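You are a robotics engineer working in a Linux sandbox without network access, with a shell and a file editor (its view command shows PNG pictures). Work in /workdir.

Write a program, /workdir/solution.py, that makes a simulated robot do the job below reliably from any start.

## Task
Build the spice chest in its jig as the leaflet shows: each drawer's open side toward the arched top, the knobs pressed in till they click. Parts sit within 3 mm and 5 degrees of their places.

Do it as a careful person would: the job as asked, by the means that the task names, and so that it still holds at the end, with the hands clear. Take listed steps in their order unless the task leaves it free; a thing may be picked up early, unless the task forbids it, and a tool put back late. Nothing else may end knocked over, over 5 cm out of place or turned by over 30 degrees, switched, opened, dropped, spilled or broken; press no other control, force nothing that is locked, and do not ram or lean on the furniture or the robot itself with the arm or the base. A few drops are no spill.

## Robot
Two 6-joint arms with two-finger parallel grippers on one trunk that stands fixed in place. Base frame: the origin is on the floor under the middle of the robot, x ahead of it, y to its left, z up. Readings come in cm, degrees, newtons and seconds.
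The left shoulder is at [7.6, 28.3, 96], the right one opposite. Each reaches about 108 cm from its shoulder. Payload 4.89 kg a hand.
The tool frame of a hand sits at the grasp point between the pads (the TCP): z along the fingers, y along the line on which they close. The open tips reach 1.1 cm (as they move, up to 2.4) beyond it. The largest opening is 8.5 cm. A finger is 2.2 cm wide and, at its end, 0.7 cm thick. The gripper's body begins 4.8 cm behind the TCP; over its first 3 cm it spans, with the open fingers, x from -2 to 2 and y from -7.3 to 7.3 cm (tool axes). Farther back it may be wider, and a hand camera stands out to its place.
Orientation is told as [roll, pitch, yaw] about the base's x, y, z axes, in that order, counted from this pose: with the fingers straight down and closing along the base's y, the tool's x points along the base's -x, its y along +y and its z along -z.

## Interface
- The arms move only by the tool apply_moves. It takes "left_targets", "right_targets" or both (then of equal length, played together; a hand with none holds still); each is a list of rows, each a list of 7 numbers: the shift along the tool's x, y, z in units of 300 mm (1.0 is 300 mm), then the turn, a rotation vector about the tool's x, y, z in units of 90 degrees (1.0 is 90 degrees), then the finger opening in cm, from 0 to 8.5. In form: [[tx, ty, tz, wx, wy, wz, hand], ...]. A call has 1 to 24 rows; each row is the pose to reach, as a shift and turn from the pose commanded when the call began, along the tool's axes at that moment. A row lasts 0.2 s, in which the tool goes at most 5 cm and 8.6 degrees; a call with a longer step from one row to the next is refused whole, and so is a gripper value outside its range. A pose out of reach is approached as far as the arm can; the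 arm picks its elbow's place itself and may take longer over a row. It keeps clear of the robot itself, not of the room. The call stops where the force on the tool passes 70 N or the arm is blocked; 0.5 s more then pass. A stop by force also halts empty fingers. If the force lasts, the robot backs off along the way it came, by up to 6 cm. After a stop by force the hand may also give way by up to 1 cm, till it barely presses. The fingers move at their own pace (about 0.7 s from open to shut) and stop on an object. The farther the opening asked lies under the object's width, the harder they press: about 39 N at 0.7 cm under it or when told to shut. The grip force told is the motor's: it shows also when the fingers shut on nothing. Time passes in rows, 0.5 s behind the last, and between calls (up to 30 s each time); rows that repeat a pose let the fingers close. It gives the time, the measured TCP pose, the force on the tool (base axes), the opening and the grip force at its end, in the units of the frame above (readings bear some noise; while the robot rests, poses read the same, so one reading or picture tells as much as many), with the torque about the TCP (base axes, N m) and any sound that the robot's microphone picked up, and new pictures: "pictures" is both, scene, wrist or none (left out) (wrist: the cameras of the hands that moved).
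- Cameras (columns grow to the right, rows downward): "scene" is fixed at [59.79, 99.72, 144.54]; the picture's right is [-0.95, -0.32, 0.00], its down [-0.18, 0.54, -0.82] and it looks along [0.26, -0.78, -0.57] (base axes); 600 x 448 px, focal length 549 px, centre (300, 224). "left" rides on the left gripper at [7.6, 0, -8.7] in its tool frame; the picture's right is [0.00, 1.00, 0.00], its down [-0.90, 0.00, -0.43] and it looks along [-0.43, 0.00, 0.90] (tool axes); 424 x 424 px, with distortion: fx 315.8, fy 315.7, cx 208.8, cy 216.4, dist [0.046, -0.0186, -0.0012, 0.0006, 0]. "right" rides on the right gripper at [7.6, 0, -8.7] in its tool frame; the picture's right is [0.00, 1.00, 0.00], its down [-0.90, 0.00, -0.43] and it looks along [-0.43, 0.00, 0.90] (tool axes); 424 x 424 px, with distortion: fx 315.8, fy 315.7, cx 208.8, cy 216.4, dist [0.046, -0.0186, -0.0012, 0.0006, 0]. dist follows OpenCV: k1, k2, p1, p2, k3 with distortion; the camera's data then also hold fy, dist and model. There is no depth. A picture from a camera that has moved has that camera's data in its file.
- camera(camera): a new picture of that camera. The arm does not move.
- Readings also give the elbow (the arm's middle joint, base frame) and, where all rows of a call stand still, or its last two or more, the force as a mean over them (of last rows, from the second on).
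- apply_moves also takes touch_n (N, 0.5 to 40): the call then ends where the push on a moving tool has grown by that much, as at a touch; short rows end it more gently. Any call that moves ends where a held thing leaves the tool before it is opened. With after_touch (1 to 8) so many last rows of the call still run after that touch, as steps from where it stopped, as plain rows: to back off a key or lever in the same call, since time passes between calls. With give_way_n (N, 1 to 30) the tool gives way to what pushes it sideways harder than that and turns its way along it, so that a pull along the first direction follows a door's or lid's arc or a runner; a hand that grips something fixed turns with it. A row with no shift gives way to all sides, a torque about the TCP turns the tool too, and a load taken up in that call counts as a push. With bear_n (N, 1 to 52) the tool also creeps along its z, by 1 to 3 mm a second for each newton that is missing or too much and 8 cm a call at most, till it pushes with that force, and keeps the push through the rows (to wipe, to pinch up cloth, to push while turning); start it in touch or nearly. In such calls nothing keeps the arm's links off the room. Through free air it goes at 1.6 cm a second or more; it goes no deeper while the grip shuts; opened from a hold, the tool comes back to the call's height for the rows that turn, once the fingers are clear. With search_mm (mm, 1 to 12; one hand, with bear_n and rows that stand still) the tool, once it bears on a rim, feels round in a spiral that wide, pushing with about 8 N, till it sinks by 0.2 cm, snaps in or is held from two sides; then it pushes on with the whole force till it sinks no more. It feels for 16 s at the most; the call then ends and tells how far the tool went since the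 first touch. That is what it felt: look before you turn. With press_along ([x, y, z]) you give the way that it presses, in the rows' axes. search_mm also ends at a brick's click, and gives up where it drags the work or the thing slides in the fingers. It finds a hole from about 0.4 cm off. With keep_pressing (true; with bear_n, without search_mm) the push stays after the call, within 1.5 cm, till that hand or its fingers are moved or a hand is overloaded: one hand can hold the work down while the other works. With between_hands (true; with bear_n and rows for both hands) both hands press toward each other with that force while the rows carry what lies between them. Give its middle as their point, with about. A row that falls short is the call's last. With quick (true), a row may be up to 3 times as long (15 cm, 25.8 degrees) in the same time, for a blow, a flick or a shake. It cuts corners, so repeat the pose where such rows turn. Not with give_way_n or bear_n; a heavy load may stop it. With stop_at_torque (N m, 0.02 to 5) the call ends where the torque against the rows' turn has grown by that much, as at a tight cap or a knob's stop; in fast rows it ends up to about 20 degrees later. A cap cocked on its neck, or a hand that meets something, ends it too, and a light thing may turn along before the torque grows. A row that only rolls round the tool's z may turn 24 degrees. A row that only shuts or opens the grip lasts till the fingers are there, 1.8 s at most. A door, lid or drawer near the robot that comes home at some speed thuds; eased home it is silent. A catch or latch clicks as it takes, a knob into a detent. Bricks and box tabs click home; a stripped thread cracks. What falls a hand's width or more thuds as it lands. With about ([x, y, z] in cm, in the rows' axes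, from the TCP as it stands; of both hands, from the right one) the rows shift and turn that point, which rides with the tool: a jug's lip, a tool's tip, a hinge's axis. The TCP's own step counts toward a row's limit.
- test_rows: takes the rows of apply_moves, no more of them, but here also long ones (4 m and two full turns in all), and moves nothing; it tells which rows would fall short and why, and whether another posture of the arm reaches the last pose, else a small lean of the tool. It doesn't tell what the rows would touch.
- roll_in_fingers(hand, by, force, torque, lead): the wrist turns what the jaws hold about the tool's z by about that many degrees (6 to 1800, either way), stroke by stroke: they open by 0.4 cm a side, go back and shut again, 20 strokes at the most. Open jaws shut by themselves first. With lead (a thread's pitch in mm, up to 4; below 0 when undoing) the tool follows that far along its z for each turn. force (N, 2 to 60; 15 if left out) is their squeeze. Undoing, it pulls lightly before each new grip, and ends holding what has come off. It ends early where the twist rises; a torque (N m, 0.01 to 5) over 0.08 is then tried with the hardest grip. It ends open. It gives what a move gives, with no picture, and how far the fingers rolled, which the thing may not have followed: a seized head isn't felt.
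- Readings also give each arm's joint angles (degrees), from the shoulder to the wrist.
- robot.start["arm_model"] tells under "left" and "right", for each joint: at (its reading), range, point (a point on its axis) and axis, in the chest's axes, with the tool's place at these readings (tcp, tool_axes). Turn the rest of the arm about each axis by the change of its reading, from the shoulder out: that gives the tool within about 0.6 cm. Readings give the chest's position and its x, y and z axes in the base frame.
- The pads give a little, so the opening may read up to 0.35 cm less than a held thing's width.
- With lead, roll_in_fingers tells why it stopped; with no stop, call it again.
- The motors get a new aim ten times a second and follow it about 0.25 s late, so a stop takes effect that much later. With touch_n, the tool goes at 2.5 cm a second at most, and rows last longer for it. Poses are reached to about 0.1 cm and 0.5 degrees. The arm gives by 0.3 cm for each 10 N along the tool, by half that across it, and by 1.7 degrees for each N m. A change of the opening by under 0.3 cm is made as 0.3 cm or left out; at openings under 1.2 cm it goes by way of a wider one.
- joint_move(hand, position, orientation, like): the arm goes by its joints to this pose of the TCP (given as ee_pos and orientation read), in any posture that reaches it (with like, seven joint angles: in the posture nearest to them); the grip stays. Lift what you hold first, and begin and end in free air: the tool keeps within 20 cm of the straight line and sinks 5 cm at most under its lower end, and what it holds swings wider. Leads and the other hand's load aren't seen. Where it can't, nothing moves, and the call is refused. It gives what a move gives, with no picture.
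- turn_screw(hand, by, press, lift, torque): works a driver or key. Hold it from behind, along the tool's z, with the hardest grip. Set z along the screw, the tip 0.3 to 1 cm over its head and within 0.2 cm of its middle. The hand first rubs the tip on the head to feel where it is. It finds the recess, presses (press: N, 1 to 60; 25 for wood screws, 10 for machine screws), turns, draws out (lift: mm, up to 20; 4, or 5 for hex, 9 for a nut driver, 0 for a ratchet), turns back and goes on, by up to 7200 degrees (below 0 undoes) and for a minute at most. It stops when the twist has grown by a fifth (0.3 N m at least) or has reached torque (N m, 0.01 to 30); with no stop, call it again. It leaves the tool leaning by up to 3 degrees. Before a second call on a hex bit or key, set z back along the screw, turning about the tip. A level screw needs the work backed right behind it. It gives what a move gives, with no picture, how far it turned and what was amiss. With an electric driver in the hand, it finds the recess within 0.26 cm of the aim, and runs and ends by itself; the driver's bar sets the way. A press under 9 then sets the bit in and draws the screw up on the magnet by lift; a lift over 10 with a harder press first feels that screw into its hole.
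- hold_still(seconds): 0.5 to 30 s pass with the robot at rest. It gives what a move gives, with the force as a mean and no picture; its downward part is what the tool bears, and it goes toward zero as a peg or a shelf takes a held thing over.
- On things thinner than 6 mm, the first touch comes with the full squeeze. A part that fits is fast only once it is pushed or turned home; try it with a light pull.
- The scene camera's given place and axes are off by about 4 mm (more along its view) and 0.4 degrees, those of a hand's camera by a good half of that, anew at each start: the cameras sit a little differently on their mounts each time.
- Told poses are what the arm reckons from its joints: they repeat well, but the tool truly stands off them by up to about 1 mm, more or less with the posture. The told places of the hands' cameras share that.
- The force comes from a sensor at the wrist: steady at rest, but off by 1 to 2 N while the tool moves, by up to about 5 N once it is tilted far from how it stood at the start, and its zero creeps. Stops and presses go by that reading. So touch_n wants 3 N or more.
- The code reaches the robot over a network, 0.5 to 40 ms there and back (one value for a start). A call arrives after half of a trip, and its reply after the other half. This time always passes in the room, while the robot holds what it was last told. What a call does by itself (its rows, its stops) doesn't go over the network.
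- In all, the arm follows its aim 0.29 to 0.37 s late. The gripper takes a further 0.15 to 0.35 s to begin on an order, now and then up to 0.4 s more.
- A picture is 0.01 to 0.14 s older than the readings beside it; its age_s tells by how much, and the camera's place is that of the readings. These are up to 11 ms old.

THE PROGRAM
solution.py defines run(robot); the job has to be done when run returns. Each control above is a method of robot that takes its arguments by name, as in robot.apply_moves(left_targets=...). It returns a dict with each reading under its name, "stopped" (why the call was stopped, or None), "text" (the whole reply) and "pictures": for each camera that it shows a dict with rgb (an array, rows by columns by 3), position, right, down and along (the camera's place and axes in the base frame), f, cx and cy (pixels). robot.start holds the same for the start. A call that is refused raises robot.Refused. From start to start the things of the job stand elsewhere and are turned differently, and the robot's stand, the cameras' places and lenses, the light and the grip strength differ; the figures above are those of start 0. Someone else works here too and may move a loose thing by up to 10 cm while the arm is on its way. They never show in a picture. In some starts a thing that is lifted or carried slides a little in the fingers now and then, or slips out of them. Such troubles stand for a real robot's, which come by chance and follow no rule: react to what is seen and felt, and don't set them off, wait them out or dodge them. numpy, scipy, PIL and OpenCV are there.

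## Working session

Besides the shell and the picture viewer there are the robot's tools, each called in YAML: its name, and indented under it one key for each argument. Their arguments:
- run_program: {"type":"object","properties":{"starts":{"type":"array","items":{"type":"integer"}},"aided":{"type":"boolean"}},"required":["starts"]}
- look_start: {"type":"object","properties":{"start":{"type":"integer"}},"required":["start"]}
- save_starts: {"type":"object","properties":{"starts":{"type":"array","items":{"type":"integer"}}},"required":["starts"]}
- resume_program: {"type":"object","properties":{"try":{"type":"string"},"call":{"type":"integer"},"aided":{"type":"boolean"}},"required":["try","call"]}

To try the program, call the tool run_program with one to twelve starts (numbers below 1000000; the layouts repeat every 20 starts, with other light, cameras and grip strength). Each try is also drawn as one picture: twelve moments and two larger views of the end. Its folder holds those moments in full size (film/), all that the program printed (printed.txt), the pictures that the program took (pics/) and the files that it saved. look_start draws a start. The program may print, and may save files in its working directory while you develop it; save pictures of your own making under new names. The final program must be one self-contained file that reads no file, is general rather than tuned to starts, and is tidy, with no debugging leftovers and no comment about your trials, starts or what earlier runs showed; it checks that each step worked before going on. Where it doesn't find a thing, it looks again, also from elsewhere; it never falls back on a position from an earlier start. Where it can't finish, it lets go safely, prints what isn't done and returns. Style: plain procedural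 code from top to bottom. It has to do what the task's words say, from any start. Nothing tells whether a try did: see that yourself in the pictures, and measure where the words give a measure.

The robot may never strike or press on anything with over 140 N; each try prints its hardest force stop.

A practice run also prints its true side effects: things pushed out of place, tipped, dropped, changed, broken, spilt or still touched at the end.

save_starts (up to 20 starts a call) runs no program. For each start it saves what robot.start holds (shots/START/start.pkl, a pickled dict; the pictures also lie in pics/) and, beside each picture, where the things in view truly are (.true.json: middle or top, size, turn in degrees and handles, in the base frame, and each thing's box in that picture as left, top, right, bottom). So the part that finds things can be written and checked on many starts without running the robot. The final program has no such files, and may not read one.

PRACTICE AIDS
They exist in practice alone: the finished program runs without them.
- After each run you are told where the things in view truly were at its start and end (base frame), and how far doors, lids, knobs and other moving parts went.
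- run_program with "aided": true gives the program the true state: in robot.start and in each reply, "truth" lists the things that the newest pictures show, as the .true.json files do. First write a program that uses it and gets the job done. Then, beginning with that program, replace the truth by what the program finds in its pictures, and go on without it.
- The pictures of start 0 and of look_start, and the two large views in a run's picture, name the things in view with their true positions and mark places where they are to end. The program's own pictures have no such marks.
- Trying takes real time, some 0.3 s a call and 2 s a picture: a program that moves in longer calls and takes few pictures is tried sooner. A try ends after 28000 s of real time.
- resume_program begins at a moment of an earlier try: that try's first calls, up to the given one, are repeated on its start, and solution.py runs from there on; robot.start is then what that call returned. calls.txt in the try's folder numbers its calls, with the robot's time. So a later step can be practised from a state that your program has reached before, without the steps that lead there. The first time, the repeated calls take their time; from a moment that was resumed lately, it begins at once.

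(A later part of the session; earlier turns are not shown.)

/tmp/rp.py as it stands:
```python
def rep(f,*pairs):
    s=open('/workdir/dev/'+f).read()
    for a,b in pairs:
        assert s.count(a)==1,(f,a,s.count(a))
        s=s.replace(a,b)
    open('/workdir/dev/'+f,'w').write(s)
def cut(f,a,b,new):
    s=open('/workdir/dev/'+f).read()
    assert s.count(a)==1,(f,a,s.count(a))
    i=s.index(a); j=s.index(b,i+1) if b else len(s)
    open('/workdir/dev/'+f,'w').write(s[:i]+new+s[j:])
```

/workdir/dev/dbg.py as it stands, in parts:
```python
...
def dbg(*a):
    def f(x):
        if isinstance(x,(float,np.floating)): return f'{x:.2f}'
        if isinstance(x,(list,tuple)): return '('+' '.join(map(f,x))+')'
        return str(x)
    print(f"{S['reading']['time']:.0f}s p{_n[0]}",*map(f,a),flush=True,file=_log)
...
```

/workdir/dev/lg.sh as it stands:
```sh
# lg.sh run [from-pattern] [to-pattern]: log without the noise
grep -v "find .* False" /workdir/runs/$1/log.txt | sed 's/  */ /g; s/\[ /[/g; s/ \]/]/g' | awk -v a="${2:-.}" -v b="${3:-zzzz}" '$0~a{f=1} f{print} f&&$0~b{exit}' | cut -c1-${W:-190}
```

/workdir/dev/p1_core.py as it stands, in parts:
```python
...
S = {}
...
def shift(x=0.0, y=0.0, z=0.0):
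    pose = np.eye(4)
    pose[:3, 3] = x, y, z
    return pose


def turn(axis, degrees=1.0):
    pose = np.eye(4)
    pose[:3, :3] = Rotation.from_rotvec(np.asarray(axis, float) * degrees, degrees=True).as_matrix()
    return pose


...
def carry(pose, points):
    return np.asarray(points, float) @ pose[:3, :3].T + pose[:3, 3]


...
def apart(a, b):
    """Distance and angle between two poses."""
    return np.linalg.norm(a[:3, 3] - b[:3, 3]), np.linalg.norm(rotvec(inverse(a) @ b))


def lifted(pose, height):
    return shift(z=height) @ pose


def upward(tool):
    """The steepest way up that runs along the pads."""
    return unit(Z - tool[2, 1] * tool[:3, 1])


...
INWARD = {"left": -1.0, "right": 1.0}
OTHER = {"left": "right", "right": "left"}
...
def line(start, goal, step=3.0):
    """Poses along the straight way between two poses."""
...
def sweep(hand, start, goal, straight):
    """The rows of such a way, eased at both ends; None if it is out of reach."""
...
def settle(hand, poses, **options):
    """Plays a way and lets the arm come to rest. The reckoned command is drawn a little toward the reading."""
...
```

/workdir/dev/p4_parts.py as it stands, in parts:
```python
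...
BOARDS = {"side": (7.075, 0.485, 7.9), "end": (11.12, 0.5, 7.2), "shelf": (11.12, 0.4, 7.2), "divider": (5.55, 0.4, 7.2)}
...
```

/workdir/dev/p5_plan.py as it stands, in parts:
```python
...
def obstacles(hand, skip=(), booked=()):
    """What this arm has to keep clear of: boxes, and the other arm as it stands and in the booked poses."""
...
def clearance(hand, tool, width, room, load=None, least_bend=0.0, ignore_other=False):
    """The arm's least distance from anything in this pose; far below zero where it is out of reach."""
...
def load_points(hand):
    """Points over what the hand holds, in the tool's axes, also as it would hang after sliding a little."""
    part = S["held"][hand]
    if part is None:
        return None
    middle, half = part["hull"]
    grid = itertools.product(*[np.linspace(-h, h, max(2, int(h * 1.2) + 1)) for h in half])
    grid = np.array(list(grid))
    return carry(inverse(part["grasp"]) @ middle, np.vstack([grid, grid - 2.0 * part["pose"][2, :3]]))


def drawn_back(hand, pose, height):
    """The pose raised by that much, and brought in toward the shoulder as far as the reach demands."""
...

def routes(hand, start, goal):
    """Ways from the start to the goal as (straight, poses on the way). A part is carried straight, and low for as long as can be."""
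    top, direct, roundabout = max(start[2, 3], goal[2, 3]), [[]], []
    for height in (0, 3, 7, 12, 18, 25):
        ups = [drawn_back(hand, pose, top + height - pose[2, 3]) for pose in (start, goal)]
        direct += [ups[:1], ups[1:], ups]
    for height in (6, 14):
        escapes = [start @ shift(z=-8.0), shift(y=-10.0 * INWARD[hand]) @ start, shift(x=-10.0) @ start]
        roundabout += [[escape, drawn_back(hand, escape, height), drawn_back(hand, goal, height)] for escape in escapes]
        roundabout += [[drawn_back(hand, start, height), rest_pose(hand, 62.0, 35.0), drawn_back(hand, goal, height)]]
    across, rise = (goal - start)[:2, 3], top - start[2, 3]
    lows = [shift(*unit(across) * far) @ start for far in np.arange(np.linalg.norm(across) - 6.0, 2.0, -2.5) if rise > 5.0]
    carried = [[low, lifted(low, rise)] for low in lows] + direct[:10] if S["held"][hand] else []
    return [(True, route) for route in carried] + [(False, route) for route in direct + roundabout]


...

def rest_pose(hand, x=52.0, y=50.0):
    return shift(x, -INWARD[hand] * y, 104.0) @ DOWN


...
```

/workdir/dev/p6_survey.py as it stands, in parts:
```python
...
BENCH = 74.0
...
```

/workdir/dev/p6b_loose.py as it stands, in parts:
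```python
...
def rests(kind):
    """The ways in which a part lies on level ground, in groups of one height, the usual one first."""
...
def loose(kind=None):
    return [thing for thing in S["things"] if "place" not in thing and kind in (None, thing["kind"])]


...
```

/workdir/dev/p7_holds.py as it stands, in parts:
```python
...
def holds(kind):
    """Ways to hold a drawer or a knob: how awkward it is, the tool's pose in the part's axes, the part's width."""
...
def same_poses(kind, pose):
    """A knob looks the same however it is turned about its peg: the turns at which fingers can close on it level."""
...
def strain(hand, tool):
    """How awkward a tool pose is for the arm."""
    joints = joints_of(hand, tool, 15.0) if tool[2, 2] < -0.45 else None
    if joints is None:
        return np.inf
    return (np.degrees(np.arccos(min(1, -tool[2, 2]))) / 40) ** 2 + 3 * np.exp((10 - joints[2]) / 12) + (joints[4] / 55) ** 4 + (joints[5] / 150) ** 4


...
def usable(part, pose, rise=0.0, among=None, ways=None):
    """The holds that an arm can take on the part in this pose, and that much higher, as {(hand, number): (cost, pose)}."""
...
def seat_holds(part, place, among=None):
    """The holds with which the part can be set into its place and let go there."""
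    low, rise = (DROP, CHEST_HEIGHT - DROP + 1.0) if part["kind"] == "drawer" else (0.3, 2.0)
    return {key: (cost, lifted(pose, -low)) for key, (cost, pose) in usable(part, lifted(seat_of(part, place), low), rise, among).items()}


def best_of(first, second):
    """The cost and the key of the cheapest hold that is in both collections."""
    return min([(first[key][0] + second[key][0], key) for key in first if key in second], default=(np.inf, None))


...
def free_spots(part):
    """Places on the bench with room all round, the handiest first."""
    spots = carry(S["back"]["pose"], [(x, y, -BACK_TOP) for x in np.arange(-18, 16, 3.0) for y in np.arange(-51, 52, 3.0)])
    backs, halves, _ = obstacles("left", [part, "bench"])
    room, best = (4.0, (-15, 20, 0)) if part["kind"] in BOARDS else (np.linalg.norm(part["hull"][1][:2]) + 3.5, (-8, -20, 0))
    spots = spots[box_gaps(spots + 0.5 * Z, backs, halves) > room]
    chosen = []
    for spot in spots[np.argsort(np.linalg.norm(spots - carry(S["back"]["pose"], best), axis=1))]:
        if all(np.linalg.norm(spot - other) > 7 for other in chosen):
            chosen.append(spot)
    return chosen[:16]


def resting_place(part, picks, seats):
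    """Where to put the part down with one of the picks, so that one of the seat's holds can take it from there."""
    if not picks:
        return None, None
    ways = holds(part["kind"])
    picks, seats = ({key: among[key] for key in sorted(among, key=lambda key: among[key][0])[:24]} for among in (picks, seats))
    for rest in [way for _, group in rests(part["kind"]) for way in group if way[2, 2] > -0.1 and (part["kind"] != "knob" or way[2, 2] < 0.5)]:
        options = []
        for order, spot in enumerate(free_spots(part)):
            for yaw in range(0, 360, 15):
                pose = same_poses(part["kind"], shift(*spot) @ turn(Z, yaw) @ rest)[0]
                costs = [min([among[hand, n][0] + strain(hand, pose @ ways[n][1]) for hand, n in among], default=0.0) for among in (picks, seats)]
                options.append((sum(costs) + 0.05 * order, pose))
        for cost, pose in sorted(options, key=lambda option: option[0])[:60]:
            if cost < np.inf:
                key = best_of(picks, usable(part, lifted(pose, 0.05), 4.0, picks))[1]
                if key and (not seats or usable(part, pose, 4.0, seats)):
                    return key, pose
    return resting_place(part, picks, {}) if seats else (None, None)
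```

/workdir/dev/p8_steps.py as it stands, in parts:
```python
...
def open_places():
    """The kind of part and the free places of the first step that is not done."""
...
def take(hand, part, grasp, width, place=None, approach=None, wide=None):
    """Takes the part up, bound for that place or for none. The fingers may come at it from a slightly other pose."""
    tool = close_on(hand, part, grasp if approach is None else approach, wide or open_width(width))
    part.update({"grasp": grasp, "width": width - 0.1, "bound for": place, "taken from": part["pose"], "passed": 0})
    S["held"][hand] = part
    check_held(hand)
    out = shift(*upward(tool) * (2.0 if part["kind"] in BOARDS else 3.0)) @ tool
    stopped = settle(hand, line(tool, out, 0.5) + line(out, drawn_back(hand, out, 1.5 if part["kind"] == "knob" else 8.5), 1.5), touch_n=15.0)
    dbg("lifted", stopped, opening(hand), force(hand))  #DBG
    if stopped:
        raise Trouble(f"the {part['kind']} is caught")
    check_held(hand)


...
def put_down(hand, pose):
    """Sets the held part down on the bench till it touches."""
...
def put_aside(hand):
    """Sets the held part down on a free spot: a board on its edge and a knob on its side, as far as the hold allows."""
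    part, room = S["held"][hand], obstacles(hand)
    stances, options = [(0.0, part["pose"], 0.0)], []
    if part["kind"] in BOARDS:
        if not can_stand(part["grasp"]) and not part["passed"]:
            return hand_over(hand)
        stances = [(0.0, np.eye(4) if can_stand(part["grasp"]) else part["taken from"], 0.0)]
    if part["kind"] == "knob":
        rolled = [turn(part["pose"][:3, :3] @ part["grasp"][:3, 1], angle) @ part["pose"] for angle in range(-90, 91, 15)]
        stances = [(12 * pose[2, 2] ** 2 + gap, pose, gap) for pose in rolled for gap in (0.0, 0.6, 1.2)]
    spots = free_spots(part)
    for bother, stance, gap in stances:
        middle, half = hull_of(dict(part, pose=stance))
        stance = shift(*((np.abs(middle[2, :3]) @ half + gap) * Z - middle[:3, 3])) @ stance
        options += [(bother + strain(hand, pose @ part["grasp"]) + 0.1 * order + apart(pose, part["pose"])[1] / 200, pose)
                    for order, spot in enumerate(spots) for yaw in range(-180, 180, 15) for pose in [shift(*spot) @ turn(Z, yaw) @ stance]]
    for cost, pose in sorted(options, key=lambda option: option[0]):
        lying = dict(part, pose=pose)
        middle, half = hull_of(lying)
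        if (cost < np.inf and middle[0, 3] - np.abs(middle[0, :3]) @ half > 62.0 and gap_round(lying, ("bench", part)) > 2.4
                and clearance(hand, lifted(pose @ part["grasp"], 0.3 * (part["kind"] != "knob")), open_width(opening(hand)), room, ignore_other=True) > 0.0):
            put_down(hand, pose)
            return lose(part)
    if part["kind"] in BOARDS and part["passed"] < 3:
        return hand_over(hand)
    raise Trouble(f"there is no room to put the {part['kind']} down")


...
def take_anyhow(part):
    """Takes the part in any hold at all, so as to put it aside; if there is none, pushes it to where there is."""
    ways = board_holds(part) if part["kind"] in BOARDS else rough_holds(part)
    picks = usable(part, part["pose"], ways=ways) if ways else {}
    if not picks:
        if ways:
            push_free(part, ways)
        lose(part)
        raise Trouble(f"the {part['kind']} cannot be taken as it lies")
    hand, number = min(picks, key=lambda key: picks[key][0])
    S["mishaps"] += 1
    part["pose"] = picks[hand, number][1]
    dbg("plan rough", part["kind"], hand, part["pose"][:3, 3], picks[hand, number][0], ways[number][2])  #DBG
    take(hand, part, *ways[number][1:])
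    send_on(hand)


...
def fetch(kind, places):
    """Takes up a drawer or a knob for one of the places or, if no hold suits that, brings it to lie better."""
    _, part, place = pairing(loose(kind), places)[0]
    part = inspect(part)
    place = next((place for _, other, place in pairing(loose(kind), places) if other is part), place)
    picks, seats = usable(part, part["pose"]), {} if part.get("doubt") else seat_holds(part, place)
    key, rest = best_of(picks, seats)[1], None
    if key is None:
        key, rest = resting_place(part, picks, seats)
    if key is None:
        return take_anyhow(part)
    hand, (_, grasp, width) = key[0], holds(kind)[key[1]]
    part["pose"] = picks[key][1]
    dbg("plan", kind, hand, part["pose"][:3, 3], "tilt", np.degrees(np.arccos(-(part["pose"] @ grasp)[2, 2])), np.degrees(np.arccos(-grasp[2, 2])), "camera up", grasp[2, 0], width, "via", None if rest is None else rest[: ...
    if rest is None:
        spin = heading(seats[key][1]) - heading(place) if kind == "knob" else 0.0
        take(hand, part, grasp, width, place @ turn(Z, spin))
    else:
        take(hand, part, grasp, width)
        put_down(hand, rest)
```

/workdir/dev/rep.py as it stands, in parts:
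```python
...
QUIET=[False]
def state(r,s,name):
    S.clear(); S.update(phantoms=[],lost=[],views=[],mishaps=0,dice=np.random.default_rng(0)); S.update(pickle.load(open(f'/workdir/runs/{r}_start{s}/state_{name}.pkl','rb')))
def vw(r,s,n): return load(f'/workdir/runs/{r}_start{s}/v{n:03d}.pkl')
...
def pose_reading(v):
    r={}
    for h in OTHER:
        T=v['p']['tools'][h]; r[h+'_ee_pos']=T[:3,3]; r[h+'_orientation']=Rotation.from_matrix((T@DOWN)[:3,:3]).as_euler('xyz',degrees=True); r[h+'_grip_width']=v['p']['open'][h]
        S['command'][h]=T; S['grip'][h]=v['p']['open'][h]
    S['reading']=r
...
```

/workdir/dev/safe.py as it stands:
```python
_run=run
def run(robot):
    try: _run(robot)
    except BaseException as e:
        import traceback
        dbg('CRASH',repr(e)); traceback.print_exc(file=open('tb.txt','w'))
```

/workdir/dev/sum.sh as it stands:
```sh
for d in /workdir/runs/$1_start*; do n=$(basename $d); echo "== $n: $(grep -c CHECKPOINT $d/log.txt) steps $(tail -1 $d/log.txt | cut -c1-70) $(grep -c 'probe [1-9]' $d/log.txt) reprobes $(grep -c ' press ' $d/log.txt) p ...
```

```bash
cd /workdir/dev; python3 - <<'E'
exec(open('/tmp/rp.py').read())
cut('p5_plan.py','def routes(hand, start, goal):','def rest_pose(','''def exposure(points):
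    """How easily a part that falls from these points gets off the bench or out of reach."""
    return np.exp((np.abs(points[..., 0] - S["back"]["pose"][0, 3]) - 25.0) / (0.8 * (points[..., 2] - BENCH)))


def peril(stops):
    """The exposure of a part that is carried through these poses, summed over the rows."""
    return sum((max(np.divide(apart(a, b), (4.0, 7.5))) + 2) * np.mean(0.03 + exposure(np.linspace(a[:3, 3], b[:3, 3], 5)))
               for a, b in zip(stops, stops[1:]))


def through(start, stops, goal):
    """The start, the stops and the goal, less the stops that add nothing."""
    kept = [start]
    for pose in stops:
        if all(max(np.divide(apart(pose, other), (0.5, 2.0))) > 1 for other in (kept[-1], goal)):
            kept.append(pose)
    return kept + [goal]


def routes(hand, start, goal):
    """Ways from the start to the goal as (straight, poses on the way). A part is carried low and away from the edge if it can be."""
    top, direct, roundabout, carried = max(start[2, 3], goal[2, 3]), [[]], [], []
    for height in (0, 3, 7, 12, 18, 25):
        ups = [drawn_back(hand, pose, top + height - pose[2, 3]) for pose in (start, goal)]
        direct += [ups[:1], ups[1:], ups]
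    for height in (6, 14):
        escapes = [start @ shift(z=-8.0), shift(y=-10.0 * INWARD[hand]) @ start, shift(x=-10.0) @ start]
        roundabout += [[escape, drawn_back(hand, escape, height), drawn_back(hand, goal, height)] for escape in escapes]
        roundabout += [[drawn_back(hand, start, height), rest_pose(hand, 62.0, 35.0), drawn_back(hand, goal, height)]]
    if S["held"][hand] and S["held"][hand]["kind"] not in BOARDS:
        spots = carry(S["back"]["pose"], [(x, y, 0) for x in (-15, -8, 0) for y in (-27, -19, -6, 6, 19, 27)])[:, :2]
        for first, last in itertools.product(*[[drawn_back(hand, pose, height) for height in (0, 3)] for pose in (start, goal)]):
            for spot, turning in itertools.product(spots, range(1, 5)):
                points = [first[:3, 3], (*spot, first[2, 3]), (*spot, first[2, 3]), (*spot, last[2, 3]), last[:3, 3]]
                carried.append([shift(*point - pose[:3, 3]) @ pose for point, pose in zip(points, [start] * turning + [goal] * 4)])
    carried = sorted([through(start, stops, goal) for stops in carried + direct[:10] if S["held"][hand]], key=peril)
    return [(True, stops) for stops in carried] + [(False, through(start, stops, goal)) for stops in direct + roundabout]


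def way_to(hand, goal):
    """The rows of a free way to the goal, or None."""
    start, space, legs = S["command"][hand], (S["grip"][hand], obstacles(hand), load_points(hand)), {}
    need = min(0.5, *(clearance(hand, pose, *space) - 0.05 for pose in (start, goal)))
    if clearance(hand, goal, *space) < -0.3:
        return None
    for straight, stops in routes(hand, start, goal):
        poses = []
        for a, b in zip(stops, stops[1:]):
            key = straight, a.tobytes(), b.tobytes()
            if key not in legs:
                leg = clearance(hand, b, *space) >= need and sweep(hand, a, b, straight)
                legs[key] = leg and all(clearance(hand, pose, *space) >= need for pose in leg) and leg
            if not legs[key]:
                break
            poses += legs[key]
        else:
            if S["held"][hand]: dbg("carry", S["held"][hand]["kind"], straight, [stop[:3, 3].round().astype(int) for stop in stops], len(poses), peril(stops), len(legs))  #DBG
            return poses
    return None


''')
rep('p5_plan.py',
('''grid - 2.0 * part["pose"][2, :3]]))''','''grid - min(2.0, 0.55 * half[2]) * part["pose"][2, :3]]))'''))
rep('p7_holds.py',
('''    """Places on the bench with room all round, the handiest first."""''','''    """Places on the bench with room all round, as (how unhandy it is, place)."""'''),
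('''(-8, -20, 0))''','''(-3, -22, 0))'''),
('''    return chosen[:16]''','''    return [(0.05 * order + 4 * exposure(spot + 10.0 * Z), spot) for order, spot in enumerate(chosen[:16])]'''),
('''for order, spot in enumerate(free_spots(part)):''','''for unhandy, spot in free_spots(part):'''),
('''options.append((sum(costs) + 0.05 * order, pose))''','''options.append((sum(costs) + unhandy, pose))'''))
rep('p8_steps.py',
('''+ 0.1 * order + apart(pose, part["pose"])[1] / 200, pose)
                    for order, spot in enumerate(spots) for yaw''','''+ unhandy + apart(pose, part["pose"])[1] / 200, pose)
                    for unhandy, spot in spots for yaw'''),
('''    out = shift(*upward(tool) * (2.0 if part["kind"] in BOARDS else 3.0)) @ tool
    stopped = settle(hand, line(tool, out, 0.5) + line(out, drawn_back(hand, out, 1.5 if part["kind"] == "knob" else 8.5), 1.5), touch_n=15.0)
''','''    out = shift(*upward(tool) * (3.0 if part["kind"] == "drawer" else 2.0)) @ tool
    ups = [drawn_back(hand, out, height) for height in ((0.5, 1.5, 3.0, 5.0, 8.5) if part["kind"] == "knob" else (8.5,))]
    up = next((pose for pose in ups if clearance(hand, pose, 0.0, obstacles(hand), load_points(hand)) > 0.6), ups[-1])
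    stopped = settle(hand, line(tool, out, 0.5) + line(out, up, 1.5), touch_n=15.0)
'''))
E
sh mk.sh safe.py; grep -n 'S\["grip"\]\[hand\]' p5_plan.py p8_steps.py p9_run.py | head -20
```

```text
p5_plan.py:128:    start, space, legs = S["command"][hand], (S["grip"][hand], obstacles(hand), load_points(hand)), {}
p5_plan.py:154:    way, balls = way_to(hand, goal), arm_balls(hand, goal, S["grip"][hand])
p5_plan.py:195:                if S["grip"][hand] < 8.5:
```

run_program:
  starts: [255,246]

```text
start 255: the program ran to its end; ended at 2037 s after 861 calls; force stops 0; side effects: none; picture: runs/040_start255/film.png
truly, at the start (base frame, cm): divider middle [73.8, 33.1, 78.4], turned -72.0 degrees; side board middle [77.5, 34.3, 78.7], turned -72.0 degrees; divider middle [81.2, 35.5, 78.4], turned 108.0 degrees; side board middle [85.0, 36.7, 78.7], turned 108.0 degrees; end board middle [88.7, 37.9, 78.4], turned -72.0 degrees; notched shelf board middle [92.4, 39.0, 78.4], turned -72.0 degrees; end board middle [96.1, 40.2, 78.4], turned 108.0 degrees; spice drawer middle [83.3, -46.3, 77.6], turned 157.0 degrees; spice drawer middle [92.0, -35.5, 77.6], turned 180.0 degrees; spice drawer middle [82.5, -16.9, 77.6], turned -123.0 degrees; spice drawer middle [69.2, -0.3, 77.6], turned -127.0 degrees; spice drawer middle [103.2, -22.7, 77.6], turned -53.0 degrees; spice drawer middle [67.2, -35.5, 77.6], turned 13.0 degrees; turned knob middle [67.4, 8.0, 75.0], turned 11.0 degrees; turned knob middle [64.6, -16.4, 75.6], turned -150.0 degrees; turned knob middle [93.9, -10.8, 74.8], turned -29.0 degrees
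truly, at the end (base frame, cm): divider middle [85.0, 2.1, 79.9], turned 0.0 degrees; side board middle [85.1, -5.7, 79.5], turned 0.0 degrees; divider middle [85.1, 9.8, 79.9], turned -180.0 degrees; side board middle [85.1, 17.6, 79.5], turned -180.0 degrees; end board middle [79.2, 5.9, 79.9], turned -90.0 degrees; notched shelf board middle [85.0, 5.9, 79.9], turned -90.0 degrees; end board middle [90.9, 6.0, 79.9], turned 90.0 degrees; spice drawer middle [87.9, -1.7, 79.9], turned -90.0 degrees; spice drawer middle [82.2, -1.8, 79.9], turned -90.0 degrees; spice drawer middle [87.9, 13.7, 79.9], turned -90.0 degrees; spice drawer middle [87.9, 6.0, 79.9], turned -90.0 degrees; spice drawer middle [82.2, 13.6, 79.9], turned -90.0 degrees; spice drawer middle [82.2, 5.9, 79.9], turned -90.0 degrees; turned knob middle [87.9, -1.7, 84.2], turned 56.0 degrees; turned knob middle [82.2, 13.6, 84.2], turned -137.0 degrees; turned knob middle [87.9, 6.0, 84.2], turned 127.0 degrees
The spice chest is built.

start 246: the program ran to its end; ended at 1398 s after 636 calls; force stops 0; side effects: none; picture: runs/040_start246/film.png
truly, at the start (base frame, cm): divider middle [70.7, 43.1, 78.4], turned -94.0 degrees; side board middle [74.6, 42.8, 78.7], turned -94.0 degrees; divider middle [78.4, 42.5, 78.4], turned 86.0 degrees; side board middle [82.3, 42.2, 78.7], turned 86.0 degrees; end board middle [86.2, 41.9, 78.4], turned -94.0 degrees; notched shelf board middle [90.1, 41.6, 78.4], turned -94.0 degrees; end board middle [94.0, 41.3, 78.4], turned 86.0 degrees; spice drawer middle [70.3, -5.3, 77.6], turned -22.0 degrees; spice drawer middle [80.6, -46.1, 77.6], turned 64.0 degrees; spice drawer middle [84.9, -19.0, 77.6], turned -179.0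 degrees; spice drawer middle [97.4, -22.3, 77.6], turned -86.0 degrees; spice drawer middle [71.5, -41.1, 77.6], turned 94.0 degrees; spice drawer middle [103.0, -34.6, 77.6], turned 50.0 degrees; turned knob middle [73.9, -32.4, 75.0], turned -14.0 degrees; turned knob middle [87.4, -11.7, 74.8], turned -98.0 degrees; turned knob middle [66.5, -31.7, 75.0], turned 85.0 degrees
truly, at the end (base frame, cm): divider middle [85.0, 2.1, 79.9], turned 180.0 degrees; side board middle [85.0, 17.6, 79.5], turned 180.0 degrees; divider middle [85.0, 9.8, 79.9], turned 0.0 degrees; side board middle [85.0, -5.7, 79.5], turned 0.0 degrees; end board middle [79.2, 5.9, 79.9], turned -90.0 degrees; notched shelf board middle [85.0, 5.9, 79.9], turned -90.0 degrees; end board middle [90.8, 5.9, 79.9], turned 90.0 degrees; spice drawer middle [82.1, 13.6, 79.9], turned -90.0 degrees; spice drawer middle [82.1, 6.0, 79.9], turned -90.0 degrees; spice drawer middle [87.8, -1.8, 79.9], turned -90.0 degrees; spice drawer middle [87.9, 6.0, 79.9], turned -90.0 degrees; spice drawer middle [82.2, -1.7, 79.9], turned -90.0 degrees; spice drawer middle [87.9, 13.6, 79.9], turned -90.0 degrees; turned knob middle [87.9, 13.6, 84.2], turned -117.0 degrees; turned knob middle [82.1, 13.6, 84.2], turned 7.0 degrees; turned knob middle [87.8, -1.8, 84.2], turned -162.0 degrees
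The spice chest is built.
```

```bash
cd /workdir/dev; sh sum.sh 040 6; grep -h "carry [kd]" /workdir/runs/040_start*/log.txt | sed 's/  */ /g; s/\[ /[/g' | cut -d' ' -f4- | cut -c1-150
```

```text
== 040_start246: 20 steps 1398s p209 DONE 0 reprobes 6 presses 2 rough 2 via
1125s p180 seek knob True 3
1259s p195 seek knob True 3
== 040_start255: 20 steps 2037s p256 DONE 0 reprobes 7 presses 2 rough 15 via
743s p120 EVENT thud 
743s p120 TROUBLE a part slipped out of the fingers 
758s p123 seek drawer True 3
1224s p157 EVENT None 
1224s p157 TROUBLE a part slipped out of the fingers 
1244s p160 seek drawer True 3
divider True ([79 45 91] [88 10 93]) 14 3.41 1
divider True ([70 40 91] [82 2 96] [82 2 93]) 18 6.14 3
drawer True ([70 -5 92] [82 14 97] [82 14 94]) 15 5.42 4
drawer True ([85 -19 92] [85 -19 94] [88 -2 94]) 18 4.20 4
drawer True ([97 -22 92] [85 -13 92] [85 -13 94] [88 6 94]) 17 4.14 6
drawer True ([71 -41 92] [82 -2 95]) 26 9.72 1
drawer True ([81 -46 92] [82 6 94]) 30 6.25 1
drawer True ([103 -35 92] [103 -35 95] [77 25 95] [77 25 84] [67 27 84]) 34 12.69 72
drawer True ([67 27 92] [85 25 92] [85 25 94] [88 14 94]) 26 6.79 5
knob True ([85 -28 80] [85 -21 80] [85 -21 90] [82 4 90]) 31 2.62 16
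knob True ([85 -28 80] [85 -28 83] [85 -13 83] [85 -13 90] [82 4 90]) 32 2.80 21
knob True ([103 -26 80] [85 -21 80] [85 -21 80] [85 -21 90] [82 -3 90]) 40 3.15 7
knob True ([66 -33 79] [66 -33 82] [85 -13 82] [85 -13 82] [85 -13 90] [86 -2 90]) 43 4.77 25
knob True ([88 -13 82] [85 -13 82] [85 -13 93] [81 13 93] [81 13 90]) 36 4.41 59
knob True ([74 -33 82] [85 -16 81]) 8 0.57 1
knob True ([83 -15 79] [83 -15 82] [85 -13 82] [85 -13 93] [87 12 93] [87 12 90]) 41 4.30 68
knob True ([74 -15 82] [85 -14 81]) 5 0.37 1
knob True ([84 -15 79] [85 -13 79] [85 -13 81] [70 -12 81]) 21 0.90 4
knob True ([70 -12 79] [70 -12 82] [85 -13 82] [85 -13 82] [85 -13 92] [86 6 92] [86 6 89]) 45 4.82 54
divider True ([82 33 91] [82 33 93] [88 10 93]) 45 3.63 3
divider True ([73 36 91] [82 2 96] [82 2 93]) 45 5.07 3
drawer True ([67 -35 92] [82 6 94]) 16 6.87 1
drawer True ([83 -46 92] [88 -2 94]) 18 4.16 1
drawer True ([92 -35 92] [82 -2 94]) 14 3.86 1
drawer True ([92 -35 92] [82 -2 94]) 14 3.86 1
drawer True ([82 -17 92] [82 -17 94] [88 14 94]) 14 3.24 3
drawer True ([69 0 92] [82 14 97] [82 14 94]) 11 3.87 4
drawer True ([103 -23 92] [85 -13 92] [85 -13 94] [82 14 94]) 21 5.64 5
drawer True ([69 7 89] [77 -21 89] [77 -21 84] [83 -19 84] [83 -19 81]) 33 6.24 47
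drawer True ([83 -19 89] [83 -19 81]) 4 0.41 1
drawer True ([83 -19 89] [83 -19 81]) 4 0.41 1
drawer True ([83 -19 89] [83 -19 81]) 4 0.41 1
drawer True ([83 -19 89] [83 -19 81]) 4 0.41 1
drawer True ([83 -18 89] [83 -19 81]) 4 0.41 1
drawer True ([83 -19 89] [83 -19 81]) 4 0.41 1
drawer True ([83 -19 89] [83 -19 81]) 4 0.41 1
drawer True ([83 -19 89] [83 -19 81]) 4 0.41 1
drawer True ([83 -18 89] [83 -19 81]) 4 0.41 1
drawer True ([83 -19 89] [83 -19 81]) 4 0.41 1
drawer True ([83 -19 89] [83 -19 81]) 4 0.41 1
drawer True ([81 -21 92] [85 -42 81]) 20 2.42 5
drawer True ([85 -20 92] [85 -36 81]) 20 2.14 5
drawer True ([85 -41 89] [87 6 94]) 22 3.72 1
knob True ([65 -16 81] [82 14 94] [82 14 91]) 16 4.44 21
knob True ([82 -28 80] [85 -13 80] [85 -13 90] [81 -2 90]) 23 1.90 6
knob True ([75 -35 79] [75 -35 82] [85 -13 82] [85 -13 93] [81 5 93] [81 5 90]) 39 4.61 53
knob True ([94 -15 80] [85 -13 80] [85 -13 90] [86 5 90]) 35 2.74 9
knob True ([73 -15 84] [82 -14 81]) 5 0.50 1
knob True ([81 -15 80] [81 -15 83] [85 -13 83] [85 -13 93] [88 15 93] [88 15 90]) 40 4.99 70
knob True ([62 8 80] [77 -13 80] [77 -13 90] [88 -3 90]) 33 7.16 31
```

```bash
cd /workdir/dev; W=175 sh lg.sh 040_start255 "LOST drawer" | grep -v "PLACED\|pairing\|gripped\|lifted\|carry\|put down\|before pick" | head -48
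```

```text
744s p120 LOST drawer 0.00 [76.42 7.46 94.97] [76.42 7.46 95.69]
758s p123 gone knob [66.5 7.95 74.96] 0.16 271.00
758s p123 find knob True 0.72 67.00 2 [68.87 -16.94 75.07] 107.05 -0.39
758s p123 fallen drawer 0.79 823.00 [67.63 8.96 77.] [-0.36 0.93 -0.] -158.78
758s p123 seek drawer True 3
788s p124 find drawer True 0.99 221.00 1 [103.18 -22.64 81.22] -53.18 1.00
788s p124 plan drawer right [103.18 -22.64 81.22] tilt 30.09 30.00 camera up -0.50 6.80 via None [-2.85 7.7]
818s p127 held 0.91 280.00 [0.03 -0.01 0.08] [0.18 0.08 -0.04] 0.93 0.93 ()
822s p129 held 0.93 277.00 [-0.01 -0.01 -0.] [-0. 0.1 -0.03] 0.93 0.93 (0.60)
822s p129 aim off [0.01 0.01 -0.02] [-0.03 0.11 0.06] seat [-2.83 7.65 7.2]
826s p129 probe 0 None [-0.83 0.44 0.85] -0.06 [0. 0.05 -0.02] [-0.03 0.11 0.06]
827s p131 held 0.94 201.00 [0.01 -0. -0.01] [-0.02 0.04 0.05] 0.94 0.94 (0.50)
827s p131 inside False [0.01 0.05 -0.01] [-0.05 0.06 0.13] [-0.06 0.23 1.07]
832s p131 down False [0. 0.06 3.11] [-0.29 0.02 0.91] [-0.02 0. 0.01]
836s p133 CHECKPOINT 12
847s p134 find knob True 0.69 51.00 1 [80.11 19.18 75.88] 161.95 -0.43
847s p134 plan drawer right [66.37 12.33 76.95] tilt 10.43 90.00 camera up -1.00 6.80 via [88.39 -17.09 76.4] [2.85 0.]
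900s p136 find drawer True 0.99 198.00 1 [88.27 -17.03 76.38] 105.27 -0.00
900s p136 plan drawer right [88.27 -17.03 76.38] tilt 0.11 90.00 camera up -1.00 6.80 via [88.39 -17.09 76.4] [2.85 0.]
930s p138 find drawer True 0.99 198.00 1 [88.36 -17.1 76.38] 104.62 -0.00
930s p138 plan drawer right [88.36 -17.1 76.38] tilt 0.12 90.00 camera up -1.00 6.80 via [88.39 -17.09 76.4] [2.85 0.]
960s p140 find drawer True 0.99 198.00 1 [88.35 -17.07 76.37] 105.05 -0.00
960s p140 plan drawer right [88.35 -17.07 76.37] tilt 0.11 90.00 camera up -1.00 6.80 via [88.39 -17.09 76.4] [2.85 0.]
991s p142 find drawer True 0.99 198.00 1 [88.39 -17.07 76.38] 104.96 -0.00
991s p142 plan drawer right [88.39 -17.07 76.38] tilt 0.09 90.00 camera up -1.00 6.80 via [88.39 -17.09 76.4] [2.85 0.]
1021s p144 find drawer True 0.99 198.00 1 [88.46 -17.01 76.39] 105.00 -0.00
1021s p144 plan drawer right [88.46 -17.01 76.39] tilt 0.13 90.00 camera up -1.00 6.80 via [88.39 -17.09 76.4] [2.85 0.]
1051s p146 find drawer True 0.99 198.00 1 [88.37 -17.11 76.38] 104.83 -0.00
1051s p146 plan drawer right [88.37 -17.11 76.38] tilt 0.08 90.00 camera up -1.00 6.80 via [88.39 -17.09 76.4] [2.85 0.]
1082s p148 find drawer True 0.99 198.00 1 [88.37 -17.09 76.36] 104.69 -0.00
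1082s p148 plan drawer right [88.37 -17.09 76.36] tilt 0.15 90.00 camera up -1.00 6.80 via [88.39 -17.09 76.4] [2.85 0.]
1112s p150 find drawer True 0.99 198.00 1 [88.47 -17.09 76.39] 104.53 -0.00
1112s p150 plan drawer right [88.47 -17.09 76.39] tilt 0.06 90.00 camera up -1.00 6.80 via [88.39 -17.09 76.4] [2.85 0.]
1142s p152 find drawer True 1.00 198.00 1 [88.37 -17.06 76.39] 104.79 -0.00
1142s p152 plan drawer right [88.37 -17.06 76.39] tilt 0.07 90.00 camera up -1.00 6.80 via [88.39 -17.09 76.4] [2.85 0.]
1173s p154 find drawer True 0.99 198.00 1 [88.4 -17.07 76.38] 104.82 -0.00
1173s p154 plan drawer right [88.4 -17.07 76.38] tilt 0.11 90.00 camera up -1.00 6.80 via [88.39 -17.09 76.4] [2.85 0.]
1204s p156 find drawer True 0.99 198.00 1 [88.44 -17.08 76.37] 104.58 -0.00
1204s p156 plan drawer right [88.44 -17.08 76.37] tilt 0.15 90.00 camera up -1.00 6.80 via [88.39 -17.09 76.4] [2.85 0.]
1224s p157 EVENT None stopped in row 6 (right hand): the held thing left the tool; the commanded pose is now the measured one [82.89 -18.59 81.14] 5.68
1224s p157 TROUBLE a part slipped out of the fingers stopped in row 6 (right hand): the held thing left the tool; the commanded pose is now the measured one
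1225s p157 LOST drawer 0.00 [82.89 -18.58 81.16] [88.39 -17.11 80.37]
1244s p160 find drawer True 0.96 599.00 3 [85.95 -17.13 76.37] 110.45 -0.01
1244s p160 seek drawer True 3
1254s p161 find drawer True 1.00 225.00 1 [85.95 -17.15 76.38] 110.35 -0.00
1254s p161 plan drawer right [85.95 -17.15 76.38] tilt 0.16 90.00 camera up -1.00 6.80 via [88.39 -17.09 76.4] [2.85 0.]
1273s p162 EVENT None stopped in row 13 (right hand): the held thing left the tool; the commanded pose is now the measured one [80.63 -19.12 87.92] 4.28
1273s p162 TROUBLE a part slipped out of the fingers stopped in row 13 (right hand): the held thing left the tool; the commanded pose is now the measured one
```

```bash
cd /workdir/dev; W=175 sh lg.sh 040_start255 "1273s" "CHECKPOINT" | grep -v "PLACED\|pairing\|gripped\|lifted\|put down\|before pick" | head -14; cat > /tmp/t35.py <<'E'
exec(open('/workdir/dev/rep.py').read())
state('040',255,'12'); v=vw('040',255,138); pose_reading(v); QUIET[0]=True
part=loose('drawer')[0]; part['pose']=[p for k,p in v['p']['things'] if k=='drawer' and p[2,3]<78][0]
print(part['pose'].round(2),part.get('doubt'))
kind,places=open_places(); place=places[0]
ways=holds('drawer')
picks=usable(part,part['pose']); seats=seat_holds(part,place)
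def d(keys,c): return [(k[0][0],ways[k[1]][2],round(float(np.degrees(np.arctan2(ways[k[1]][1][1 if ways[k[1]][2]>6 else 0,2],-ways[k[1]][1][2,2])))),int(ways[k[1]][1][2,0]>0),round(float(c[k][0]),1)) for k in sorted(keys,key=lambda k:c[k][0])]
print('picks',d(picks,picks)); print('seats',d(seats,seats))
t0=time.time(); print(resting_place(part,picks,seats),time.time()-t0)
print([(round(float(u),1),s[:2].round()) for u,s in free_spots(part)])
E
python3 /tmp/t35.py
```

```text
1273s p162 EVENT None stopped in row 13 (right hand): the held thing left the tool; the commanded pose is now the measured one [80.63 -19.12 87.92] 4.28
1273s p162 TROUBLE a part slipped out of the fingers stopped in row 13 (right hand): the held thing left the tool; the commanded pose is now the measured one
1274s p162 LOST drawer 0.00 [80.63 -19.12 87.92] [85.97 -17.13 87.14]
1292s p165 find drawer True 0.95 423.00 3 [81.9 -21.04 74.01] 88.31 -1.00
1292s p165 seek drawer True 3
1302s p166 find drawer True 0.97 118.00 1 [81.91 -21.02 73.99] 88.21 -1.00
1302s p166 plan drawer right [81.91 -21.02 73.99] tilt 37.76 142.50 camera up 0.61 6.80 via [84.89 -35.43 76.41] [2.85 0.]
1320s p167 carry drawer True ([81 -21 92] [85 -42 81]) 20 2.42 5
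1322s p167 EVENT thud stopped in row 4 (right hand): the held thing left the tool; the commanded pose is now the measured one [81.97 -24.24 90.11] 0.00
1322s p167 TROUBLE a part slipped out of the fingers stopped in row 4 (right hand): the held thing left the tool; the commanded pose is now the measured one
1323s p167 LOST drawer 0.00 [81.98 -24.24 90.11] [81.36 -23.17 83.89]
1340s p170 find drawer True 0.94 462.00 3 [85.86 -20.28 73.98] 85.53 -1.00
1340s p170 seek drawer True 3
1349s p171 find drawer True 0.97 118.00 1 [85.83 -20.28 74.] 85.56 -1.00
[[ -0.25   0.     0.97  88.37]
 [  0.97  -0.     0.25 -17.15]
 [  0.     1.     0.    76.37]
 [  0.     0.     0.     1.  ]] None
picks [('r', 6.8, -90, 0, 0.0), ('r', 6.8, -98, 0, 0.1), ('r', 6.8, -105, 0, 0.2), ('r', 6.8, -82, 0, 0.3), ('r', 6.8, -112, 0, 0.3), ('r', 6.8, -120, 0, 0.6), ('r', 6.8, -128, 0, 0.9), ('r', 6.8, -75, 0, 1.6), ('l', 6.8, -128, 0, 1.7), ('l', 6.8, -120, 0, 2.0), ('l', 6.8, -128, 1, 2.4), ('l', 6.8, -120, 1, 2.6), ('l', 6.8, -135, 1, 2.7), ('l', 6.8, -142, 1, 3.4)]
seats [('l', 6.8, 15, 0, 0.2), ('l', 6.8, 7, 0, 0.3), ('l', 6.8, 22, 0, 0.4), ('r', 6.8, 22, 0, 0.6), ('l', 6.8, 30, 0, 0.6), ('r', 6.8, 30, 0, 0.7), ('l', 6.8, 0, 0, 0.8), ('r', 6.8, 15, 0, 0.8), ('l', 4.8, 15, 0, 0.9), ('l', 6.8, 38, 0, 0.9), ('l', 4.8, 7, 0, 1.0), ('r', 6.8, 38, 0, 1.0), ('l', 4.8, 22, 0, 1.0), ('l', 4.8, 15, 1, 1.0), ('l', 4.8, 7, 1, 1.1), ('l', 4.8, 22, 1, 1.1), ('l', 4.8, 30, 0, 1.3), ('l', 6.8, 45, 0, 1.3), ('l', 4.8, 0, 0, 1.3), ('r', 6.8, 45, 0, 1.3), ('l', 4.8, 30, 1, 1.4), ('l', 4.8, 0, 0, 1.5), ('r', 4.8, -30, 0, 1.6), ('l', 6.8, 15, 1, 1.7), ('l', 4.8, 38, 0, 1.7), ('l', 6.8, 7, 1, 1.7), ('l', 6.8, 53, 0, 1.7), ('l', 4.8, 38, 1, 1.8), ('r', 6.8, 22, 1, 1.8), ('r', 6.8, 53, 0, 1.8), ('l', 6.8, 22, 1, 1.8), ('r',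 4.8, -30, 1, 1.8), ('r', 4.8, -38, 0, 1.8), ('r', 4.8, -22, 0, 1.9), ('r', 6.8, 30, 1, 1.9), ('r', 6.8, 15, 1, 2.0), ('r', 4.8, -38, 1, 2.0), ('l', 6.8, 30, 1, 2.0), ('r', 4.8, -22, 1, 2.1), ('r', 6.8, 38, 1, 2.2), ('l', 6.8, 60, 0, 2.3), ('l', 6.8, 0, 0, 2.3), ('l', 4.8, 45, 0, 2.3), ('r', 6.8, 60, 0, 2.3), ('r', 4.8, -45, 0, 2.3), ('l', 4.8, 45, 1, 2.4), ('l', 6.8, 38, 1, 2.4), ('r', 4.8, -45, 1, 2.5), ('r', 6.8, 45, 1, 2.6), ('l', 6.8, 45, 1, 2.8), ('r', 4.8, -53, 0, 3.1), ('l', 4.8, 53, 0, 3.1), ('r', 6.8, 53, 1, 3.2), ('l', 4.8, 53, 1, 3.2), ('r', 4.8, -53, 1, 3.3), ('l', 6.8, 53, 1, 3.3), ('r', 6.8, 60, 1, 3.8), ('l', 6.8, 60, 1, 3.9), ('l', 4.8, 60, 1, 4.3), ('r', 4.8, -60, 1, 4.4)]
(('right', 146), array([[ -0.259,  -0.   ,   0.966,  88.386],
       [  0.966,  -0.   ,   0.259, -17.094],
       [  0.   ,   1.   ,   0.   ,  76.402],
       [  0.   ,   0.   ,   0.   ,   1.   ]])) 0.7659757137298584
[(0.2, array([ 85., -18.])), (0.4, array([ 91., -24.])), (1.2, array([100., -21.])), (0.5, array([ 91., -33.])), (1.3, array([100., -30.])), (0.4, array([ 85., -39.])), (1.1, array([ 97., -39.])), (0.7, array([ 79., -45.])), (2.1, array([ 67., -42.])), (0.8, array([ 91., -45.])), (2.2, array([67., 45.])), (1.1, array([76., 48.])), (0.8, array([85., 51.])), (1.2, array([94., 54.])), (1.8, array([70., 54.])), (1.1, array([79., 57.]))]
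```

```bash
cd /workdir/dev; python3 - <<'E'
exec(open('/tmp/rp.py').read())
s=open('p7_holds.py').read()
i=s.index('def resting_place(')
s=s[:i]+'''def resting_place(part, picks, seats):
    """Where to put the part down with one of the picks: where a hold for its seat can take it, or else one that can stand it upright."""
    ways, spots = holds(part["kind"]), free_spots(part)
    uprights = {(hand, n): (bother / 2 + 3 * (1 + grasp[2, 2]), None) for hand in OTHER for n, (bother, grasp, _) in enumerate(ways) if grasp[2, 2] < -0.49}
    stances = [way for _, group in rests(part["kind"]) for way in group if way[2, 2] > -0.1 and (part["kind"] != "knob" or way[2, 2] < 0.5)]
    for nexts, stance in itertools.product([seats, uprights] if picks else [], stances):
        options = []
        for (unhandy, spot), yaw in itertools.product(spots, range(0, 360, 15)):
            pose = same_poses(part["kind"], shift(*spot) @ turn(Z, yaw) @ stance)[0]
            cost = easiest(picks, pose, ways)
            if cost < np.inf:
                options.append((cost + easiest(nexts, pose, ways) + unhandy + 0.2 * S["mishaps"] * S["dice"].random(), pose))
        for cost, pose in sorted(options, key=lambda option: option[0])[:60]:
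            if cost < np.inf:
                key = best_of(picks, usable(part, lifted(pose, 0.05), 4.0, picks))[1]
                if key and usable(part, pose, 4.0, nexts):
                    return key, pose
    return None, None
'''
s=s.replace('''def resting_place(''','''def easiest(among, pose, ways):
    """The least cost of these holds on a part in this pose, by the arm's reach alone."""
    return min([cost + strain(hand, pose @ ways[n][1]) for (hand, n), (cost, _) in among.items()], default=np.inf)


def resting_place(''')
open('p7_holds.py','w').write(s)
rep('p8_steps.py',('''    else:
        take(hand, part, grasp, width)
        put_down(hand, rest)''','''    else:
        S["mishaps"] += 1
        take(hand, part, grasp, width)
        put_down(hand, rest)'''))
E
cat > /tmp/t36.py <<'E'
exec(open('/workdir/dev/rep.py').read())
state('040',255,'12'); v=vw('040',255,138); pose_reading(v); QUIET[0]=True
part=loose('drawer')[0]; kind,places=open_places(); place=places[0]; seats=seat_holds(part,place)
rng=np.random.default_rng(1); tmax=0
for gi,(h,group) in enumerate(rests('drawer')):
  for wi,way in enumerate(group):
    out=[]
    for yaw in range(0,360,45):
        part['pose']=shift(rng.uniform(68,102),rng.uniform(-45,-18),BENCH)@turn(Z,yaw+rng.uniform(0,45))@way; S['mishaps']=0
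        for n in range(7):
            picks=usable(part,part['pose'])
            if best_of(picks,seats)[1]: break
            t0=time.time(); key,rest=resting_place(part,picks,seats); tmax=max(tmax,time.time()-t0); S['mishaps']+=1
            if key is None: n=f'X{n}' if picks else f'r{n}'; break
            part['pose']=rest
        out.append(n)
    print(gi,wi,out,round(tmax,1))
E
python3 /tmp/t36.py
```

```text
0 0 [0, 1, 0, 0, 0, 0, 0, 0] 0.8
0 1 [1, 1, 1, 1, 1, 1, 1, 1] 0.8
1 0 ['r0', 2, 2, 2, 1, 1, 'r0', 1] 0.8
1 1 [0, 'r0', 0, 'r0', 1, 0, 1, 0] 0.8
2 0 [1, 1, 1, 0, 1, 1, 1, 1] 0.8
2 1 [0, 0, 0, 0, 1, 1, 0, 0] 0.8
```

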